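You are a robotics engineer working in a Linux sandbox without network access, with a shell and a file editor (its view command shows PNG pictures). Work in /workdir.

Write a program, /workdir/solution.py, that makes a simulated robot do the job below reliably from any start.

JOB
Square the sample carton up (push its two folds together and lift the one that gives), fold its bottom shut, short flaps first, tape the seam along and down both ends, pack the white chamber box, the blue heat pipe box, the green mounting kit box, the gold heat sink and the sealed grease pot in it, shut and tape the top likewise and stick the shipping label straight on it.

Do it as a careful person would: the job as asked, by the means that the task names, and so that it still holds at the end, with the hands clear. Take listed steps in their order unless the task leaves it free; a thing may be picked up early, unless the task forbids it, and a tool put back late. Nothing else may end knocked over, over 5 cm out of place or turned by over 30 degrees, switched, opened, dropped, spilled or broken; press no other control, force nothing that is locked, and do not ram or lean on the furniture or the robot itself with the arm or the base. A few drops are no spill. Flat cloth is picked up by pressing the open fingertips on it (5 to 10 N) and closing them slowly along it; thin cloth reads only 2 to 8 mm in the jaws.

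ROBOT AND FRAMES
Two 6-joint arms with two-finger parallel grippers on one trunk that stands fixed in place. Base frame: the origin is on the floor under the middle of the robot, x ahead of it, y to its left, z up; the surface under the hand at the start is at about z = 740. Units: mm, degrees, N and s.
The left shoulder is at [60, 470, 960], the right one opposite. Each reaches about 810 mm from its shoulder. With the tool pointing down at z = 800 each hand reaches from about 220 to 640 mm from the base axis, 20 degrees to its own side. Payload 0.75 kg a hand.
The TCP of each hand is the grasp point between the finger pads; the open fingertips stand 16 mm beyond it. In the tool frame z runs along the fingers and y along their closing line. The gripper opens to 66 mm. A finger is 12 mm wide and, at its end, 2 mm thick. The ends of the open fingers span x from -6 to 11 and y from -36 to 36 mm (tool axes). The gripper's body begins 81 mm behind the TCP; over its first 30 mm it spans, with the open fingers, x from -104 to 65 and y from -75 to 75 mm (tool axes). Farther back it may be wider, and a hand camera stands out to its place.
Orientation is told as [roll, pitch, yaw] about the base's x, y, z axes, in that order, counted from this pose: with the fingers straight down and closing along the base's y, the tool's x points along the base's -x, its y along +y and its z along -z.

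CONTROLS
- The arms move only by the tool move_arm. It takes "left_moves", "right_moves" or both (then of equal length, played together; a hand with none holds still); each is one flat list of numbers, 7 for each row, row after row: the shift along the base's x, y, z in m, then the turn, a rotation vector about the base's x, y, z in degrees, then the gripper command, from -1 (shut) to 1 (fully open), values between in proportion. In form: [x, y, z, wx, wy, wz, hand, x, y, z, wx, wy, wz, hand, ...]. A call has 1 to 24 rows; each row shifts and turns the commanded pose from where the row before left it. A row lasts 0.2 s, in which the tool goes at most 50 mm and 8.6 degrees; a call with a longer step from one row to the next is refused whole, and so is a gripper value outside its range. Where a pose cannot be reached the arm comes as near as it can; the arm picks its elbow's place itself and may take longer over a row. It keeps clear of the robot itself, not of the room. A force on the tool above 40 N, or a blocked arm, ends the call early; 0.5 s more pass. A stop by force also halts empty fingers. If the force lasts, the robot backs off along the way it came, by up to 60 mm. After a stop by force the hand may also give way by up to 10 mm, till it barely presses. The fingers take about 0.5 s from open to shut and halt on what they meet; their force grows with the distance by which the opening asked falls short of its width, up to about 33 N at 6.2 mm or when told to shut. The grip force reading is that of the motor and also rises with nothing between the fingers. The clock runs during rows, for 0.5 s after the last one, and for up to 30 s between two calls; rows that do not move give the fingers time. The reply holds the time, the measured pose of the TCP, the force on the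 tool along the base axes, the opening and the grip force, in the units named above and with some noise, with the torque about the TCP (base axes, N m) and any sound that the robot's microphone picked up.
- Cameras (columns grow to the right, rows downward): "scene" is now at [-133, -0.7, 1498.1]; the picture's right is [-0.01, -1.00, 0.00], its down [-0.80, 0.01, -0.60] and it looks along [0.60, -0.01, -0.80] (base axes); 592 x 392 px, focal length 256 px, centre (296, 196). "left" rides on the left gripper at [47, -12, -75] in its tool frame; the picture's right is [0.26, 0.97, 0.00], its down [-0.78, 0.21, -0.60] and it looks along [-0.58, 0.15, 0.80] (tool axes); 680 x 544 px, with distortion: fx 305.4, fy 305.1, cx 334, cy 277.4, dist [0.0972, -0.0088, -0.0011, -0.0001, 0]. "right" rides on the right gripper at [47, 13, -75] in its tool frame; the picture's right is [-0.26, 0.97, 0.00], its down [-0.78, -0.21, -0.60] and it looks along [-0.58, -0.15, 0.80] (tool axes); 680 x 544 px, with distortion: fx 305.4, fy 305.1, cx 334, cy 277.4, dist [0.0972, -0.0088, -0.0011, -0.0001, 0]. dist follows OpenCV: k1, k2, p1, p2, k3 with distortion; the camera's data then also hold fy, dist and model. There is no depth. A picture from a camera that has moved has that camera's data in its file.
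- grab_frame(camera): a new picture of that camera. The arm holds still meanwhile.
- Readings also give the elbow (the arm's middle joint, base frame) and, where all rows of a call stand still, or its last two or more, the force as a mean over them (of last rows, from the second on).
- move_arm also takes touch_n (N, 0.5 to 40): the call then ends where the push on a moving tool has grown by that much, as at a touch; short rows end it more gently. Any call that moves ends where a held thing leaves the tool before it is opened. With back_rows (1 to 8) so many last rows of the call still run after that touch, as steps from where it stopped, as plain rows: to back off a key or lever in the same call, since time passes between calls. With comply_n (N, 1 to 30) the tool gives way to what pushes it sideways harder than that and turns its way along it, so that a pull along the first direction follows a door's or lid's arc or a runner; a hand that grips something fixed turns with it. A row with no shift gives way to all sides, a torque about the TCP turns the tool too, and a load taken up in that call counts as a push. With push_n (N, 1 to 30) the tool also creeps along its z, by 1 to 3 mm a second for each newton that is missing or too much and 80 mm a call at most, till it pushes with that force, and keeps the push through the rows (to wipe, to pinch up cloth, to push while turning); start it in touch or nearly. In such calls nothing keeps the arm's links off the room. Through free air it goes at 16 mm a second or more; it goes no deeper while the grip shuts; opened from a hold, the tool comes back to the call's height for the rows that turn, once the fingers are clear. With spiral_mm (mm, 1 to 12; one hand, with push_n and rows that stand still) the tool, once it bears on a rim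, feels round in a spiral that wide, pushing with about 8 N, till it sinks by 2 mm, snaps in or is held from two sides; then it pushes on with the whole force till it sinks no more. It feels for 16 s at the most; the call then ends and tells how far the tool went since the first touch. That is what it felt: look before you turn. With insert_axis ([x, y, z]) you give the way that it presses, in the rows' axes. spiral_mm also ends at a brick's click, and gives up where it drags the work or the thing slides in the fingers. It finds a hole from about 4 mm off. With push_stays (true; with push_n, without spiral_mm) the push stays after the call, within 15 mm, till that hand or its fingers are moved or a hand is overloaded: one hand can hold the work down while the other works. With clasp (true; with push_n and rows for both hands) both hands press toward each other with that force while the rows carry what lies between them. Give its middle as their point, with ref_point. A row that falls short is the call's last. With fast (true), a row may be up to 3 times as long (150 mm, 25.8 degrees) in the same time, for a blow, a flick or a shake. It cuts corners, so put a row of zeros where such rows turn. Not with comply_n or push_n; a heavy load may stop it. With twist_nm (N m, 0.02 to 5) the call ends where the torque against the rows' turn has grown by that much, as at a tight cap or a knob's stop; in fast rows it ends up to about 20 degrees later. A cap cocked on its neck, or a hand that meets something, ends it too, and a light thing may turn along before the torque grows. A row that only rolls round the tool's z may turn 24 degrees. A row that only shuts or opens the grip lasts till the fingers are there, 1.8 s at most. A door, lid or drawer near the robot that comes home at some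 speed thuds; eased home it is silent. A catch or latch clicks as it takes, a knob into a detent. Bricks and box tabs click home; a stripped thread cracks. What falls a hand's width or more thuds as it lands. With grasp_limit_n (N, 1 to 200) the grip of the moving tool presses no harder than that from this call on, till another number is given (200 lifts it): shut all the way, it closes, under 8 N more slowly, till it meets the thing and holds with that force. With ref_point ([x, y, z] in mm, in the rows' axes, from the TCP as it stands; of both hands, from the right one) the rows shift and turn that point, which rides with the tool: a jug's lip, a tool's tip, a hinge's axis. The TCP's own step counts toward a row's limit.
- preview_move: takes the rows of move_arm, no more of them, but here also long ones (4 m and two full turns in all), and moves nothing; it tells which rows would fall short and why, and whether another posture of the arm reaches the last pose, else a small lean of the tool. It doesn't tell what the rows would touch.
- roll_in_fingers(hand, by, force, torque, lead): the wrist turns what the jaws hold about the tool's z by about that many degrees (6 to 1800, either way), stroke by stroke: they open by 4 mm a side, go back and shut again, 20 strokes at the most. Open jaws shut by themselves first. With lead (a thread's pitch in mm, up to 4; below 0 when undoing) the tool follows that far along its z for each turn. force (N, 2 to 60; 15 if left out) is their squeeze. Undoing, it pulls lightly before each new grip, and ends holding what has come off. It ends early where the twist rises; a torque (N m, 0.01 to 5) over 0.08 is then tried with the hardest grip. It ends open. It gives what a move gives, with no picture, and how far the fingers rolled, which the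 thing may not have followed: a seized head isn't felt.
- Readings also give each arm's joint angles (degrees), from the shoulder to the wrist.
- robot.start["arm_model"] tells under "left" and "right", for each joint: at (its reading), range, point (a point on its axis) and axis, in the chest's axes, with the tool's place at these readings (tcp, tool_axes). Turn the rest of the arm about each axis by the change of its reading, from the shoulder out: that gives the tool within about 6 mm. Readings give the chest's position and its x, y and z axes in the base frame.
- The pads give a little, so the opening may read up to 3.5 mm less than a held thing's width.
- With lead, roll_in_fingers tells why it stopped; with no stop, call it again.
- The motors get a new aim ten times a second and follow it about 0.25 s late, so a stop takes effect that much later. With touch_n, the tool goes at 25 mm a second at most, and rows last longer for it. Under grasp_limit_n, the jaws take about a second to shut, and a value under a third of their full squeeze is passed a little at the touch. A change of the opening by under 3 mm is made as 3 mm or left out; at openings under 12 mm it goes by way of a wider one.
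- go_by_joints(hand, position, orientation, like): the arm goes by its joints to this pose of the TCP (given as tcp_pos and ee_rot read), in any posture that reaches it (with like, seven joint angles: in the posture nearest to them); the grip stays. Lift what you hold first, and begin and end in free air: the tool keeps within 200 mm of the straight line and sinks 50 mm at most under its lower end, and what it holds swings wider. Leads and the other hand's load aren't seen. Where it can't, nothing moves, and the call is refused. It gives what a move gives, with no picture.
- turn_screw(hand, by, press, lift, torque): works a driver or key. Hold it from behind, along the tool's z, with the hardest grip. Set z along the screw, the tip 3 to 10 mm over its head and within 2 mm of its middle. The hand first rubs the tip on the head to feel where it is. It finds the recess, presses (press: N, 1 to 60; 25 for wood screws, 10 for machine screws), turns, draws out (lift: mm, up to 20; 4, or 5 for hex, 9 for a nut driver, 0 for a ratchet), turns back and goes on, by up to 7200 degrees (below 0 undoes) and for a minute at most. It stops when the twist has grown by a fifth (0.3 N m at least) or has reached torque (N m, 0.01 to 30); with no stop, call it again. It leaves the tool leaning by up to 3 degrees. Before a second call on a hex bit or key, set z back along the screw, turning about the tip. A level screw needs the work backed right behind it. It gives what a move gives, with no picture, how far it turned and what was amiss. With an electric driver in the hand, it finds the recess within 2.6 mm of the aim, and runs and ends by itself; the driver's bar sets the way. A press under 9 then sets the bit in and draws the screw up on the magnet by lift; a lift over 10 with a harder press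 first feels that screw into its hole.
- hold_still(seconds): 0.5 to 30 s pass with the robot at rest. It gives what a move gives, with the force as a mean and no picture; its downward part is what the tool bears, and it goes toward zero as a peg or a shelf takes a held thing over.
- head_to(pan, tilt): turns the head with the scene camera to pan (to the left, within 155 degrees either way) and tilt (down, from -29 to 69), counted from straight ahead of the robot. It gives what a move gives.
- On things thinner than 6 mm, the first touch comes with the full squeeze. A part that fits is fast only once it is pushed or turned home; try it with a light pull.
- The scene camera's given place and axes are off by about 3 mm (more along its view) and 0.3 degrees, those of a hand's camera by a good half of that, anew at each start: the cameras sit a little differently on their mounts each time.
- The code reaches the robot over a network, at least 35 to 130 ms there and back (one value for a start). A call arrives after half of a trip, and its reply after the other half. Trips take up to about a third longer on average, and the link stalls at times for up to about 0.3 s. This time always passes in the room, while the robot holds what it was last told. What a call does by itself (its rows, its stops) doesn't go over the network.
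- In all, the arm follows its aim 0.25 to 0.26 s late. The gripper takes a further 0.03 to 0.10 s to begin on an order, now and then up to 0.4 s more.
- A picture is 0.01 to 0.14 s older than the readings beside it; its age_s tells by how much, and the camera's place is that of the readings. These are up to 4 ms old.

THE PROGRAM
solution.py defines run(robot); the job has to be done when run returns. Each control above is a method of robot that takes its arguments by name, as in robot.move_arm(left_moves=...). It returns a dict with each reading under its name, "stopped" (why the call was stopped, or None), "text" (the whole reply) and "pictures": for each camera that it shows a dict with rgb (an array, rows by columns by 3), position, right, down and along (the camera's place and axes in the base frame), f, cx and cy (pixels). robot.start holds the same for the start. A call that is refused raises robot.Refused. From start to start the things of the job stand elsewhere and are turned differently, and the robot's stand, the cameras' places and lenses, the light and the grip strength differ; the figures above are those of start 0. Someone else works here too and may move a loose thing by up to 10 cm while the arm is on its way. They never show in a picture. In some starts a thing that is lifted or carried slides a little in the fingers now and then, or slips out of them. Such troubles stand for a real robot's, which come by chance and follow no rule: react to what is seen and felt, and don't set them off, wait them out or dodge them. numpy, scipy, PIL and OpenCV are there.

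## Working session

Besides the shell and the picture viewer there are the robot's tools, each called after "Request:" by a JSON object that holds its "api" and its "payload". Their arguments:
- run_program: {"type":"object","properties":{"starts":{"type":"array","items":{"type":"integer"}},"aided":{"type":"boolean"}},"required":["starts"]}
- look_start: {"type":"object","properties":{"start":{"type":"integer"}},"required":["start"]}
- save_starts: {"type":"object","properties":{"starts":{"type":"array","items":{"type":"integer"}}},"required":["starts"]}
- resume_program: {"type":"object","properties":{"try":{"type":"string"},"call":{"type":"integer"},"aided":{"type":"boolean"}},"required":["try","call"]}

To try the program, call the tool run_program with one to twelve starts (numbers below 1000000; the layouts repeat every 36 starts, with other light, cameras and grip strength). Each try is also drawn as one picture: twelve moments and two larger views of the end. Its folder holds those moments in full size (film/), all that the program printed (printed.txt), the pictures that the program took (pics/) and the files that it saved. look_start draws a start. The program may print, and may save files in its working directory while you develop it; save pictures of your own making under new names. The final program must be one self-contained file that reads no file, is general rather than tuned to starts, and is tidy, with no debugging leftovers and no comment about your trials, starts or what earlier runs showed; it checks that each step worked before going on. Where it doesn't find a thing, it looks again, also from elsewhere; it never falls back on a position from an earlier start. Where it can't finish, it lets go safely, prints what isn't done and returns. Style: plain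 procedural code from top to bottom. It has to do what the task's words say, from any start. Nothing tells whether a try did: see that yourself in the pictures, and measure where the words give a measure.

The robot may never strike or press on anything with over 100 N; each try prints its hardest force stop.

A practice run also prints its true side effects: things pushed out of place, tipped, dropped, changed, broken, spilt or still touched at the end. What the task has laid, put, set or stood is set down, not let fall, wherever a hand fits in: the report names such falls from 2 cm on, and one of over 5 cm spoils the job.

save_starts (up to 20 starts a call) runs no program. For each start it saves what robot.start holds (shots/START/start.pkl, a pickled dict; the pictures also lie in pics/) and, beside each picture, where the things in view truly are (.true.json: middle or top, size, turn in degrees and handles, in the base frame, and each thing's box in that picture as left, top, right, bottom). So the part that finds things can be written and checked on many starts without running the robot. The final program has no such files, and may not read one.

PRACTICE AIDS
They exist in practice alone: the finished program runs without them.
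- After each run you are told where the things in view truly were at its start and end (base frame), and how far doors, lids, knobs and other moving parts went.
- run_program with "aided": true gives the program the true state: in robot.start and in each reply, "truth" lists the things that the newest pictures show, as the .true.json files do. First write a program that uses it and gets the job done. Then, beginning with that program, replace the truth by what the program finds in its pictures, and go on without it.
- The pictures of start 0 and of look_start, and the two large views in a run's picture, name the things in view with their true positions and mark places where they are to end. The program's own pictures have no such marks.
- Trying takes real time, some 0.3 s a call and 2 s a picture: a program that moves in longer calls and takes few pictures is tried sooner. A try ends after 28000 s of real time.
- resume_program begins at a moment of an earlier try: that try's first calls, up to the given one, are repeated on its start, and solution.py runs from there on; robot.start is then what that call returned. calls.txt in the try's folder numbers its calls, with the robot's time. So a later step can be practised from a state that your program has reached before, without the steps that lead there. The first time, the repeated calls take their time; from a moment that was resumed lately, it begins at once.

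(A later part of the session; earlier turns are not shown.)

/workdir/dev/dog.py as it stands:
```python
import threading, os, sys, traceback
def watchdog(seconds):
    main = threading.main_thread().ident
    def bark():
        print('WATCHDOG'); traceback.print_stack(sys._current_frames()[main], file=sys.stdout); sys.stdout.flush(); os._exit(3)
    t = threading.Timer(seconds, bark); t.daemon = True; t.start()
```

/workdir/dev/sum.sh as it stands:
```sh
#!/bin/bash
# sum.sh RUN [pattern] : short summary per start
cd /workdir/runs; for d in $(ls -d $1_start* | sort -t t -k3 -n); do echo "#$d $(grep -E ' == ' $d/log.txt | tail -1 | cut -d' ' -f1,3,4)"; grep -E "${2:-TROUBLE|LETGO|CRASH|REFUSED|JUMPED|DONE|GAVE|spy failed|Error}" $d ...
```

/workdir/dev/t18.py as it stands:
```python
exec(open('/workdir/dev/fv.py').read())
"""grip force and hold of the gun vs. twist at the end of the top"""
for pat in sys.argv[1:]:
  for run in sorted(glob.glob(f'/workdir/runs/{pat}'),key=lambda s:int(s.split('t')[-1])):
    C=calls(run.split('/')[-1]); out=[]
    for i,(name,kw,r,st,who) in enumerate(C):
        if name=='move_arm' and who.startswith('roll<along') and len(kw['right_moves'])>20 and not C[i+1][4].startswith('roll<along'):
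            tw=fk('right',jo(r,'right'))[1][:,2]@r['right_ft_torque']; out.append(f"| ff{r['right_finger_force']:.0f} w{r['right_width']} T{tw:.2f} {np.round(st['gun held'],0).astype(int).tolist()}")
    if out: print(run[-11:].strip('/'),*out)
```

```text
truly, at the start (base frame, mm): sample carton middle [325.0, -91.0, 742.0], turned -93.0 degrees; white chamber box middle [302.0, 272.0, 754.0], turned -115.0 degrees; sample carton inside top [280.0, -89.0, 828.0], turned -93.0 degrees; blue heat pipe box middle [519.0, 281.0, 753.0], turned -179.0 degrees; green mounting kit box middle [599.0, -57.0, 755.0], turned -138.0 degrees; gold heat sink middle [572.0, 204.0, 755.0], turned 105.0 degrees; sealed grease pot middle [417.0, 95.0, 757.0], turned -71.0 degrees; shipping label middle [663.0, -350.0, 815.0], turned -101.0 degrees; sample carton left wall middle [326.0, -56.0, 749.0], turned to 2.0 degrees (shut 90.0, open 0.0); sample carton back wall middle [317.0, -261.0, 752.0], turned to 178.0 degrees (shut 90.0, open 0.0); sample carton front top flap middle [418.0, -95.0, 742.0], turned to 0.0 degrees (shut 90.0, open 0.0); sample carton front bottom flap middle [231.0, -87.0, 742.0], turned to 0.0 degrees (shut 90.0, open 0.0); sample carton left top flap middle [416.0, -60.0, 749.0], turned to 0.0 degrees (shut 90.0, open 0.0); sample carton left bottom flap middle [236.0, -52.0, 749.0], turned to 0.0 degrees (shut 90.0, open 0.0); sample carton back top flap middle [411.0, -265.0, 752.0], turned to 0.0 degrees (shut 90.0, open 0.0); sample carton back bottom flap middle [223.0, -256.0, 752.0], turned to 0.0 degrees (shut 90.0, open 0.0)
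truly, at the end (base frame, mm): sample carton middle [317.0, -71.0, 792.0], turned 159.0 degrees; shipping label middle [333.0, -32.0, 845.0], turned 70.0 degrees; red tape gun middle [380.0, -477.0, 769.0], turned 10.0 degrees; sample carton back top flap middle [357.0, 53.0, 843.0], turned to 89.9 degrees (shut 90.0, open 0.0); sample carton back wall middle [372.0, 93.0, 792.0], turned to 91.9 degrees (shut 90.0, open 0.0); sample carton front top flap middle [332.0, -31.0, 843.0], turned to 90.0 degrees (shut 90.0, open 0.0); sample carton right top flap middle [271.0, 40.0, 839.0], turned to 89.7 degrees (shut 90.0, open 0.0); sample carton left top flap middle [418.0, -18.0, 839.0], turned to 89.7 degrees (shut 90.0, open 0.0); sample carton right wall middle [230.0, 54.0, 792.0], turned to 88.1 degrees (shut 90.0, open 0.0)
truly, parts that move: sample carton left wall turns from 90 (shut) to 0 (open) degrees: 2 at the start, 2 to 135 on the way, 88.1 at the end; sample carton back wall turns from 90 (shut) to 0 (open) degrees: 178 at the start, 45 to 178 on the way, 91.9 at the end; sample carton front top flap turns from 90 (shut) to 0 (open) degrees: 0 at the start, -77.9 to 90.3 on the way, 90 at the end; sample carton front bottom flap turns from 90 (shut) to 0 (open) degrees: 0 at the start, 0 to 90.3 on the way, 90 at the end; sample carton left top flap turns from 90 (shut) to 0 (open) degrees: 0 at the start, -0.1 to 108.3 on the way, 89.7 at the end; sample carton left bottom flap turns from 90 (shut) to 0 (open) degrees: 0 at the start, 0 to 148.1 on the way, 89.7 at the end; sample carton back top flap turns from 90 (shut) to 0 (open) degrees: 0 at the start, -81.1 to 90.3 on the way, 89.9 at the end; sample carton back bottom flap turns from 90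 (shut) to 0 (open) degrees: 0 at the start, 0 to 90.3 on the way, 90 at the end

start 27: the program ran to its end; ended at 494 s after 244 calls; force stops 0; side effects: none; picture: runs/036_start27/film.png
truly, at the start (base frame, mm): sample carton middle [390.0, -65.0, 742.0], turned -114.0 degrees; white chamber box middle [345.0, 155.0, 754.0], turned 120.0 degrees; sample carton inside top [349.0, -47.0, 828.0], turned -114.0 degrees; blue heat pipe box middle [412.0, 353.0, 753.0], turned 157.0 degrees; green mounting kit box middle [580.0, 65.0, 755.0], turned 152.0 degrees; gold heat sink middle [554.0, 280.0, 755.0], turned -153.0 degrees; sealed grease pot middle [266.0, 295.0, 757.0], turned 32.0 degrees; shipping label middle [626.0, -420.0, 815.0], turned -63.0 degrees; sample carton left wall middle [404.0, -33.0, 749.0], turned to 2.0 degrees (shut 90.0, open 0.0); sample carton back wall middle [321.0, -221.0, 752.0], turned to 178.0 degrees (shut 90.0, open 0.0); sample carton front bottom flap middle [304.0, -27.0, 742.0], turned to 0.0 degrees (shut 90.0, open 0.0); sample carton left bottom flap middle [322.0, 3.0, 749.0], turned to 0.0 degrees (shut 90.0, open 0.0); sample carton back bottom flap middle [236.0, -183.0, 752.0], turned to 0.0 degrees (shut 90.0, open 0.0); sample carton front top flap middle [476.0, -103.0, 742.0], turned to 0.0 degrees (shut 90.0, open 0.0); sample carton left top flap middle [487.0, -69.0, 749.0], turned to 0.0 degrees (shut 90.0, open 0.0); sample carton back top flap middle [407.0, -259.0, 752.0], turned to 0.0 degrees (shut 90.0, open 0.0)
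truly, at the end (base frame, mm): sample carton middle [288.0, -59.0, 792.0], turned 156.0 degrees; white chamber box middle [279.0, 398.0, 754.0], turned -89.0 degrees; sample carton inside top [323.0, 20.0, 748.0], turned 156.0 degrees; blue heat pipe box middle [412.0, 353.0, 753.0], turned 157.0 degrees; green mounting kit box middle [455.0, 421.0, 755.0], turned -29.0 degrees; gold heat sink middle [554.0, 280.0, 755.0], turned -153.0 degrees; sealed grease pot middle [266.0, 295.0, 757.0], turned 32.0 degrees; shipping label middle [626.0, -420.0, 815.0], turned -63.0 degrees; red tape gun middle [374.0, -471.0, 769.0], turned 9.0 degrees; sample carton back top flap middle [370.0, 127.0, 874.0], turned to -44.1 degrees (shut 90.0, open 0.0); sample carton front top flap middle [275.0, -87.0, 874.0], turned to -44.4 degrees (shut 90.0, open 0.0); sample carton right top flap middle [212.0, 70.0, 882.0], turned to 0.1 degrees (shut 90.0, open 0.0); sample carton back wall middle [358.0, 100.0, 792.0], turned to 90.3 degrees (shut 90.0, open 0.0); sample carton left top flap middle [434.0, -29.0, 882.0], turned to -0.1 degrees (shut 90.0, open 0.0); sample carton right wall middle [212.0, 70.0, 792.0], turned to 89.7 degrees (shut 90.0, open 0.0); label feeder middle [649.0, -408.0, 777.0], turned -63.0 degrees
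truly, parts that move: sample carton left wall turns from 90 (shut) to 0 (open) degrees: 2 at the start, 2 to 135 on the way, 89.7 at the end; sample carton back wall turns from 90 (shut) to 0 (open) degrees: 178 at the start, 45 to 178 on the way, 90.3 at the end; sample carton front bottom flap turns from 90 (shut) to 0 (open) degrees: 0 at the start, 0 to 90.3 on the way, 90.1 at the end; sample carton left bottom flap turns from 90 (shut) to 0 (open) degrees: 0 at the start, 0 to 146.4 on the way, 89.9 at the end; sample carton back bottom flap turns from 90 (shut) to 0 (open) degrees: 0 at the start, 0 to 90.3 on the way, 90.1 at the end; sample carton front top flap turns from 90 (shut) to 0 (open) degrees: 0 at the start, -79.6 to 2.5 on the way, -44.4 at the end; sample carton left top flap turns from 90 (shut) to 0 (open) degrees: 0 at the start, -0.1 to 0 on the way, -0.1 at the end; sample carton back top flap turns from 90 (shut) to 0 (open) degrees: 0 at the start, -79 to 1.7 on the way, -44.1 at the end

start 31: the program ran to its end; ended at 899 s after 451 calls; force stops 0; side effects: none; picture: runs/036_start31/film.png
truly, at the start (base frame, mm): sample carton middle [426.0, -18.0, 742.0], turned -71.0 degrees; white chamber box middle [301.0, 366.0, 754.0], turned -18.0 degrees; sample carton inside top [384.0, -33.0, 828.0], turned -71.0 degrees; blue heat pipe box middle [416.0, 228.0, 753.0], turned -119.0 degrees; green mounting kit box middle [645.0, 105.0, 755.0], turned 88.0 degrees; gold heat sink middle [286.0, 244.0, 755.0], turned 153.0 degrees; sealed grease pot middle [453.0, 395.0, 757.0], turned 91.0 degrees; shipping label middle [701.0, -358.0, 815.0], turned -53.0 degrees; sample carton front bottom flap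 middle [338.0, -49.0, 742.0], turned to 0.0 degrees (shut 90.0, open 0.0); sample carton left bottom flap middle [330.0, -14.0, 749.0], turned to 0.0 degrees (shut 90.0, open 0.0); sample carton back bottom flap middle [393.0, -210.0, 752.0], turned to 0.0 degrees (shut 90.0, open 0.0); sample carton left wall middle [415.0, 15.0, 749.0], turned to 2.0 degrees (shut 90.0, open 0.0); sample carton back wall middle [482.0, -179.0, 752.0], turned to 178.0 degrees (shut 90.0, open 0.0); sample carton left top flap middle [500.0, 44.0, 749.0], turned to 0.0 degrees (shut 90.0, open 0.0); sample carton front top flap middle [515.0, 12.0, 742.0], turned to 0.0 degrees (shut 90.0, open 0.0); sample carton back top flap middle [570.0, -149.0, 752.0], turned to 0.0 degrees (shut 90.0, open 0.0)
truly, at the end (base frame, mm): sample carton middle [312.0, -71.0, 792.0], turned 160.0 degrees; blue heat pipe box middle [333.0, 2.0, 789.0], turned -20.0 degrees; shipping label middle [701.0, -358.0, 815.0], turned -53.0 degrees; red tape gun middle [425.0, -428.0, 769.0], turned 11.0 degrees; sample carton back top flap middle [356.0, 52.0, 843.0], turned to 90.3 degrees (shut 90.0, open 0.0); sample carton front top flap middle [327.0, -30.0, 843.0], turned to 89.6 degrees (shut 90.0, open 0.0); sample carton right top flap middle [267.0, 37.0, 839.0], turned to 90.0 degrees (shut 90.0, open 0.0); sample carton left top flap middle [416.0, -15.0, 839.0], turned to 90.0 degrees (shut 90.0, open 0.0); sample carton right wall middle [227.0, 52.0, 792.0], turned to 89.9 degrees (shut 90.0, open 0.0)
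truly, parts that move: sample carton front bottom flap turns from 90 (shut) to 0 (open) degrees: 0 at the start, 0 to 90.3 on the way, 90 at the end; sample carton left bottom flap turns from 90 (shut) to 0 (open) degrees: 0 at the start, 0 to 147.9 on the way, 89.7 at the end; sample carton back bottom flap turns from 90 (shut) to 0 (open) degrees: 0 at the start, 0 to 90.3 on the way, 90 at the end; sample carton left wall turns from 90 (shut) to 0 (open) degrees: 2 at the start, 2 to 135 on the way, 89.9 at the end; sample carton back wall turns from 90 (shut) to 0 (open) degrees: 178 at the start, 45 to 178 on the way, 90.5 at the end; sample carton left top flap turns from 90 (shut) to 0 (open) degrees: 0 at the start, -0.1 to 111.4 on the way, 90 at the end; sample carton front top flap turns from 90 (shut) to 0 (open) degrees: 0 at the start, -80.4 to 89.7 on the way, 89.6 at the end; sample carton back top flap turns from 90 (shut) to 0 (open) degrees: 0 at the start, -79.1 to 90.3 on the way, 90.3 at the end
```

```bash
cd /workdir; dev/sum.sh 036 "TROUBLE|LETGO|CRASH|REFUSED|JUMPED|DONE|GAVE|spy failed|Error|STRAYED"; python3 dev/t14.py '036_start*' | cut -c1-330; python3 dev/t18.py '036_start*'
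```

```text
#036_start0 501 stick_label 1002
80 TROUBLE the fingers met something @ move_good<set_aside<clear_table
426 TROUBLE tape is lacking on the near end @ tape_seam<tape_top
534 DONE 1094 cpu 57
#036_start1 201 tape_bottom 367
260 TROUBLE tape is lacking on the far end @ tape_seam<tape_bottom
318 TROUBLE tape is lacking on the far end @ tape_seam<tape_bottom
321 GAVE UP
#036_start7 420 stick_label 800
64 TROUBLE row 4 (left hand): the held thing left the tool; the commanded pose is now the measured one @ play<track<move_good<set_aside<clear_table
452 DONE 883 cpu 52
#036_start8 57 clear_table 86
60 JUMPED white chamber box [329 368 754] [315 436 754] move_good<set_aside<clear_table
61 JUMPED white chamber box [315 436 754] [309 465 754] move_good<set_aside<clear_table
63 TROUBLE the grip missed the white thing @ move_good<set_aside<clear_table
92 TROUBLE row 5 (left hand): the held thing left the tool; the commanded pose is now the measured one @ play<track<move_good<set_aside<clear_table
97 GAVE UP
#036_start10 448 stick_label 918
393 TROUBLE tape is lacking on the near end and the top @ tape_seam<tape_top
481 DONE 1008 cpu 55
#036_start12 183 tape_bottom 335
238 TROUBLE the roller did not find the end of the carton @ roll_until<down_near_end<lay_tape<tape_seam<tape_bottom
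280 TROUBLE the left hand cannot reach [428.  34. 972.] @ solve<track<go<lay_tape<tape_seam<tape_bottom
295 GAVE UP
#036_start13 140 tape_bottom 265
201 TROUBLE tape is lacking on the near end and the top @ tape_seam<tape_bottom
271 TROUBLE tape is lacking on the near end and the top @ tape_seam<tape_bottom
275 GAVE UP
#036_start14 490 stick_label 932
103 TROUBLE the gold is not where it was @ close_look<move_good<set_aside<clear_table
245 TROUBLE the roller did not find the end of the carton @ roll_until<down_near_end<lay_tape<tape_seam<tape_bottom
523 DONE 1020 cpu 57
#036_start17 424 stick_label 830
456 DONE 917 cpu 49
#036_start20 459 stick_label 926
388 TROUBLE tape is lacking on the near end @ tape_seam<tape_top
492 DONE 1018 cpu 53
#036_start27 232 pack 470
234 TROUBLE the white thing has been moved @ move_good<pack
240 TROUBLE the white thing has been moved @ move_good<pack
244 GAVE UP
#036_start31 329 tape_top 655
377 TROUBLE the roller did not find the end of the carton @ roll_until<down_near_end<lay_tape<tape_seam<tape_top
447 TROUBLE tape is lacking on the top @ tape_seam<tape_top
451 GAVE UP
036_start0  || 186 y1  || 187 y-0  || 188 y0 FAR F5.4R y1 TOP y9 END T-0.8 y8 NEAR F3.6R y3 z-53  || 371 y-6 FAR F0.9- y-3 END T-0.9 y-6 NEAR F4.2R y4 z-50  || 444 y1  || 445 y-1 FAR F-0.2- y3 TOP y-6 END T-0.7 y-8 NEAR F3.0R y2 z-47
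036_start1  || 215 y-1 FAR F3.5R y-0 TOP y12 END T-0.8 y6 NEAR F4.3R y3 z-51  || 278 y27 FAR F4.1- y24 TOP y29 END T-0.8 y24 NEAR F3.4- y26 z-52
036_start7  || 195 y14 FAR F5.1R y13 TOP y18 END T-0.7 y14 NEAR F4.1R y-2 z-54  || 362 y-2 FAR F0.4- y2 TOP y6 END T-0.6 y-5 NEAR F4.1R y6 z-48
036_start10  || 181 y-9 FAR F5.4R y-8 END T-0.9 y8 NEAR F4.5R y0 z-56  || 354 y-12 FAR F5.0R y-8 END T-0.8 y18 NEAR F4.4- y13 z-56  || 411 y-9 FAR F5.8R y-3 END T-0.8 y10 NEAR F4.2R y-12 z-50
036_start12  || 197 y-44  || 198 y-41  || 199 y-41  || 200 y-40  || 201 y-41 FAR F3.5- y-43 TOP y-44 END T0.2 y-116  || 268 y-8 FAR F5.3R y-3 TOP y15
036_start13  || 154 y1 FAR F4.9R y5 END T-0.7 y21 NEAR F4.4- y21 z-69  || 219 y5 FAR F4.9R y5 END T-0.7 y1 NEAR F1.7- y10 z-37
036_start14  || 209 y-4  || 210 y-2  || 211 y-3 FAR F5.4R y-2 TOP y9 END T-0.7 y8  || 273 y1  || 274 y3  || 275 y5 FAR F4.8R y3 TOP y14 END T-0.8 y9 NEAR F3.7R y0 z-44  || 444 y-3 FAR F5.8R y-2 TOP y3 END T-0.7 y-1
036_start17  || 203 y1 FAR F5.3R y1 TOP y9 END T-0.9 y3 NEAR F4.0R y-1 z-53  || 379 y3 FAR F6.0R y3 TOP y6 END T-0.7 y-4 NEAR F3.6R y-24 z-42
036_start20  || 165 y5  || 166 y5  || 167 y5 FAR F4.4R y3 TOP y15 END T-0.7 y6 NEAR F3.5R y2 z-52  || 342 y-10 FAR F4.4R y-8 END T-0.7 y-12 NEAR F4.4- y-23 z-44  || 406 y-1 FAR F-0.3- y0 END T-0.7 y-12 NEAR F3.2R y4 z-48
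036_start27  || 164 y6  || 165 y9 FAR F4.0R y8 TOP y8 END T-0.7 y11 NEAR F3.3R y7 z-45
036_start31  || 162 y7  || 163 y8  || 164 y8 FAR F4.8R y6 TOP y11 END T-0.7 y13 NEAR F2.5R y-3 z-48  || 343 y5  || 344 y11  || 345 y10 FAR F5.8R y10 TOP y21 END T-0.6 y26  || 405 y12  || 406 y17  || 407 y15 FAR F5.0R y14 TOP y16 END T-0.5 y22 NEAR F4.0R y1 z-42
036_start0 | ff33 w22.0 T-0.80 [-57, -10, -8, -1] | ff33 w23.6 T-0.90 [-57, -9, -8, -1] | ff33 w23.4 T-0.73 [-58, -10, -8, -1]
036_start1 | ff33 w22.3 T-0.84 [-54, -7, -2, -1] | ff33 w22.3 T-0.82 [-51, -5, -7, -1]
036_start7 | ff33 w22.2 T-0.68 [-55, -7, -7, -1] | ff33 w24.2 T-0.64 [-55, -6, -7, -1]
036_start10 | ff29 w23.0 T-0.88 [-54, -5, -6, 1] | ff29 w23.0 T-0.84 [-52, -5, -3, 1] | ff29 w22.5 T-0.76 [-53, -6, -6, 1]
036_start12 | ff33 w21.6 T0.23 [-46, -12, 4, -8]
036_start13 | ff23 w24.1 T-0.67 [-56, -3, -8, 0] | ff23 w24.1 T-0.65 [-53, -4, -9, -1]
036_start14 | ff29 w22.6 T-0.72 [-55, -8, -8, -1] | ff29 w22.4 T-0.76 [-56, -10, -7, -1] | ff30 w22.1 T-0.75 [-57, -9, -7, -1]
036_start17 | ff33 w22.6 T-0.88 [-54, -5, -3, 0] | ff33 w21.8 T-0.68 [-56, -7, -9, -1]
036_start20 | ff28 w22.4 T-0.67 [-55, -11, -1, -2] | ff28 w22.7 T-0.69 [-51, -7, -5, 0] | ff28 w23.0 T-0.69 [-56, -10, -5, -2]
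036_start27 | ff32 w21.8 T-0.74 [-57, -9, -7, -2]
036_start31 | ff32 w21.8 T-0.71 [-61, -13, -8, -2] | ff32 w20.7 T-0.58 [-61, -16, -2, -2] | ff33 w21.8 T-0.54 [-59, -13, -8, -1]
```

```bash
cd /workdir; ls; wc -l fin/*.py; cat dev/build.sh; cat dev/sum.sh
```

```text
__pycache__
dev
fin
fin_bak1
fin_bak2
pics
runs
shots
solution.py
start0
v
  105 fin/1_geometry.py
  229 fin/2_vision.py
  192 fin/3_motion.py
  105 fin/4_looking.py
  180 fin/5_carton.py
  152 fin/6_goods.py
  121 fin/7_tape.py
   53 fin/8_label.py
   37 fin/9_run.py
 1174 total
#!/bin/bash
# build.sh [last step] [run step]
cd /workdir; (echo "import os; os.environ['OMP_NUM_THREADS'] = os.environ['OPENBLAS_NUM_THREADS'] = '1'"; cat dev/dog.py fin/[1-9]_*.py; echo "WATCH, TRIES, LAST, RESUME = ${WATCH:-4200}, ${TRIES:-9}, '$1', '$2 $3'.split()"; cat dev/wrap.py) > solution.py; python3 -m py_compile solution.py
#!/bin/bash
# sum.sh RUN [pattern] : short summary per start
cd /workdir/runs; for d in $(ls -d $1_start* | sort -t t -k3 -n); do echo "#$d $(grep -E ' == ' $d/log.txt | tail -1 | cut -d' ' -f1,3,4)"; grep -E "${2:-TROUBLE|LETGO|CRASH|REFUSED|JUMPED|DONE|GAVE|spy failed|Error}" $d/log.txt | sed 's/ (the readings are fro.*@/ @/; s/the force on the tool passed its limit at/force/; s/stopped in //' | cut -c1-${W:-150} | head -${N:-7}; done
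```

```bash
cd /workdir; cat fin/7_tape.py
```

```text
ROLLER, GRIP, CORNER = A(141, -52, 0), A(-49, -17, -6), A(141, -63, -29)
GUN_BALLS = A(*[(x, -17, 0, 15) for x in (-140, -115, -90, -65)], *[(*p, 30) for p in ring(33, 8, 0, 30)[::4]], (100, -30, 0, 30), (128, -42, 0, 29))
GUN_HELD = A(GRIP[0], GRIP[2], -10, 0)
def carry_gun(x, kg=0.35):
    middle, R = gun_in_tool(x); S['gun held'] = x
    carry('right', middle, kg, np.column_stack([middle + GUN_BALLS[:, :3] @ R.T, GUN_BALLS[:, 3]]))
def holding(p, R, x=None):
    """The pose of the hand that puts the held gun at p, R."""
    middle, axes = gun_in_tool(S['gun held'] if x is None else x); tool = R @ axes.T
    return p - tool @ middle, tool, 0
def gun_way(place):
    """The grip on the lying gun, and the poses that roll it upright on its roller's end and lift it."""
    p, R = solid('gun', *place)[:2]
    def grip(roll): return p + R @ GRIP, R @ Rx(roll) @ gun_in_tool(GUN_HELD)[1].T, 50
    def suits(roll): return all(q is not None and q[3] < 0 for q in (ik('right', backed(grip(roll), by), -1, 3) for by in (0, 70)))
    def rolled(by, up=0): return holding(p + R @ CORNER - R @ Rx(by) @ CORNER + up * A(0, 0.45, 1), Rz(-up / 7) @ R @ Rx(by), GUN_HELD)
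    roll = next(filter(suits, range(4, 30, 2)), None)
    need(roll is not None, 'the tape gun cannot be reached')
    return grip(roll), [rolled(by) for by in np.linspace(roll, 57, 8)], [rolled(57, up) for up in (10, 30, 60, 100, 140)]
def take_gun():
    know(['gun']); before = S['places']['gun']; grip, _, _ = gun_way(before)
    travel(right=(ik('right', backed(grip, 70), -1), 50)); close_look('right', 'gun'); place = S['places']['gun']
    need(np.all(np.abs(wrap(place - before)) < 25), 'the tape gun has been moved')
    grip, rolling, lifting = gun_way(place); settle('right'); go(step=15, wait=1, right=grip); jaws(right=0); forget('gun')
    need(abs(width('right') - 21.8) < 4, 'the grip missed the tape gun')
    S['squeeze'] = np.clip(S['reply']['right_finger_force'], 18, 33)
    if np.linalg.norm(S['gun home'][:2] - place[:2]) > 45: S['gun home'] = place
    carry_gun(GUN_HELD, 0.1); track(14, right=rolling); carry_gun(GUN_HELD); track(25, right=lifting); measure_gun()
def measure_gun():
    """Sees how the gun hangs in the fingers."""
    x, miss = find_held_gun(look('right'), A(-52, -6, -4, 0))
    need(miss < 1.5 and width('right') > 17, 'the tape gun is not well in the fingers')
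    carry_gun(x)
def put_gun():
    grip, rolling, lifting = gun_way(S['gun home'])
    travel(right=(solve('right', lifting[-1]), 0)); track(25, right=lifting[::-1]); carry_gun(S['gun held'], 0.1); track(14, right=rolling[::-1] + [shifted(grip, 0, 0)])
    carry('right'); S['gun held'] = None; jaws(right=50); go(step=20, right=backed(grip, 70)); note('gun', S['gun home'])
def gun_at(x, z, rise, wind=0):
    """The hand that puts the roller at x of the carton and z over its top, with the handle raised by rise from the way of the stroke.

    With wind the hand turns on by that angle, so that the gun, which gives in the fingers, presses its roller like a spring."""
    p, R, _ = S['carton']; gun = R @ A((0, 1, 0), (0, 0, -1), (-1, 0, 0)) @ Rz(90 - rise)
    place, tool, jaw = holding(p + R @ A(x, S['aside'], TOP + z) - gun @ ROLLER, gun)
    return place, turn_by(wind * R[:, 1]) @ tool, jaw
def wind_for(rise):
    """The wind that presses the roller on an end of the carton with about 5 N; the weaker the grip, the more it takes."""
    torque = 0.28 * abs(cos(rise + 10)) + 1.06 * sin(rise + 10)
    return 500 * torque / S['squeeze'] - 4
def twist():
    """The torque of the carton on the gun, about the hand's axis; it is negative where the roller is pushed back."""
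    R = goal('right')[1]; weight = np.cross(R @ S['load']['right'][0] / 1000, -3.9 * UP)
    return float(R[:, 2] @ (A(*S['reply']['right_ft_torque']) - weight))
def roll(states): track(11, right=[gun_at(*state) for state in states])
def roll_until(states, low, high):
    """Goes on state by state till the twist lies between low and high, and tells the roller's x and z."""
    for state in states:
        roll([state] * 2)
        if low < twist() < high: return state[:2]
    raise Trouble('the roller did not find the end of the carton')
def up_far_end():
    """Presses the roller on the far end, rolls the tape up till it springs over the edge, and sets it on the top."""
    def room(rise): return clearance('right', [solve('right', gun_at(END + 36, z, rise)) for z in (-66, -10)], obstacles('carton', 'table')).min()
    rise = next((rise for rise in (128, 124, 120, 116, 112) if room(rise) > 8), 108); wind = wind_for(rise); slack = wind_for(128) - 8
    travel(right=(solve('right', gun_at(END + 40, -20, rise - 6)), 0)); roll([(END + 36, z, rise) for z in (-67, -62, -62, -62)]); settle('right')
    x, low = roll_until([(END + 22 - by, -64 + 0.55 * by, rise) for by in range(0, 56, 4)], -9, -0.3)
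    roll([(x, low - 0.3 * wind, rise, wind / 2)] + [(x, z, rise, wind) for z in np.linspace(low - 0.6 * wind, -10, 7)])
    _, z = roll_until([(x, z, rise, wind) for z in range(-5, 60, 4)], -0.25, 9)
    for z in (z + 6, z + 15, z + 24):
        landing = [(x - 6, z + 6, rise - 4), (x - 13, z + 12, 110), (x - 13, z / 2 + 6, 105), (x - 14, 0, 102), (x - 18, -5, 98), (85, -6, 92), (85, -6, 92)]
        roll([(*state, by) for state, by in zip(landing, [wind] + [slack] * 6)])
        if twist() > -0.45: return slack
        roll([(x - 14, 0, 104)])
    raise Trouble('the roller did not get onto the top')
def along_top(slack):
    """Rolls the tape along the seam and off its end. The lower the handle, the more the gun gives, so the deeper it is led."""
    def state(x):
        rise = np.interp(x, (-END, -70, 85), (38, 54, 92))
        return x, np.interp(rise, (38, 45, 60, 80), (-16, -15, -13, -7)), rise, 0.6 * slack
    roll([state(x) for x in np.linspace(75, -END, 19)])
    return roll_until([state(-END - x) for x in range(5, 70, 4)], -0.25, 9)
def down_near_end(x, z, slack):
    """Brings the roller back against the near end, rolls down it, and tips the gun till its blade cuts."""
    def lowest(x, z):
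        """The least rise that the robot's platform allows; the lower the handle, the less the gun is pried in the fingers."""
        return next(rise for rise in range(15, 60) if gun_at(x, z, rise)[0][2] > 924)
    def pressed(z, rise): return x, z, rise, 3 - wind_for(rise)
    S['aside'] += 12; roll([(x, z, 28), (x, z + 2, lowest(x, z + 2))])
    x, z = roll_until([(x + by, z + 2 + 0.6 * by, lowest(x + by, z + 2 + 0.6 * by)) for by in range(6, 60, 4)], 0.33, 9)
    heights = z - 0.3 * wind_for(25) - A(0, 7, 14, 21, 28, 35, 43, 43); roll([pressed(z, lowest(x, z)) for z in heights])
    z = heights[-1]; first = lowest(x, z)
    for rise in range(first + 6, 76, 6):
        z -= 1.2; roll([pressed(z, rise)] * 2)
        if S['sounds'][-1:] == ['snap']: break
    roll([(*state, -slack) for state in ((x - 8, z - 5, rise), (x - 18, z - 2, 46), (x - 22, z + 10, 44), (x - 26, z + 35, 44), (x - 34, 30, 44))])
def lay_tape():
    """The left hand holds the flaps down, first across the seam and then beside it, while the right draws the gun along."""
    p, R, _ = S['carton']; S['aside'] = -5
    def across(z): return at_tip(p + R @ A(-75, 0, TOP + z), leaning(-R[:, 0], 25), 66, 8)
    def beside(z, y=60): return at_tip(p + R @ A(0, y, TOP + z), leaning(R[:, 1], 42), 66, 8)
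    reach(left=[across(75)]); go(step=12, wait=1, left=across(-16)); note_carton(S['carton'], (90, 90), (90, 90))
    slack = up_far_end()
    go(step=15, left=across(25)); go(left=beside(25)); go(step=12, wait=1, left=beside(-20, 69))
    down_near_end(*along_top(slack), slack); go(step=15, left=beside(10)); go(left=beside(60)); park('left')
def tape_shows(cam, spots):
    """By how much the seam is more orange than the card beside it, at these (x, z) of the carton."""
    p, R, _ = S['carton']; points = p + A(*[[(x, y, z) for y in range(-60, 61, 5)] for x, z in spots]) @ R.T
    share = np.median(sample(cam['share'], project(cam, points)), axis=0)
    return float(np.median(share[10:15]) - np.median(np.append(share[:5], share[-5:])))
def tape_gaps(posture):
    """The stretches of the seam on which no tape is seen."""
    see_carton(posture, 90, 90); p, R, _ = S['carton']; scene = look('scene')
    far = view('right', p + R @ A(250, -110, 150), p + R @ A(END, 0, 20)) or view('right', p + R @ A(200, -150, 190), p + R @ A(END, 0, 20))
    spots = [('the top', scene, [(x + d, TOP + 2) for d in (-4, 0, 4)]) for x in range(-110, 111, 20)]
    for name, cams, x in (('the far end', far, END + 2), ('the near end', [scene], -END - 2)):
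        spots += [(name, cam, [(x, TOP - z + d) for d in (-3, 0, 3)]) for z in (15, 31, 50) for cam in cams]
    return sorted({name for name, cam, where in spots if tape_shows(cam, where) < 0.07})
def tape_seam(posture):
    see_carton(posture, (52, 90), 90); take_gun(); lay_tape(); put_gun(); gaps = tape_gaps(posture)
    need(not gaps, 'tape is lacking on ' + ' and '.join(gaps)); need(S['sounds'][-1:] == ['snap'], 'the tape was not cut')
def tape_bottom(): tape_seam(standing)
def tape_top(): tape_seam(upright)
```

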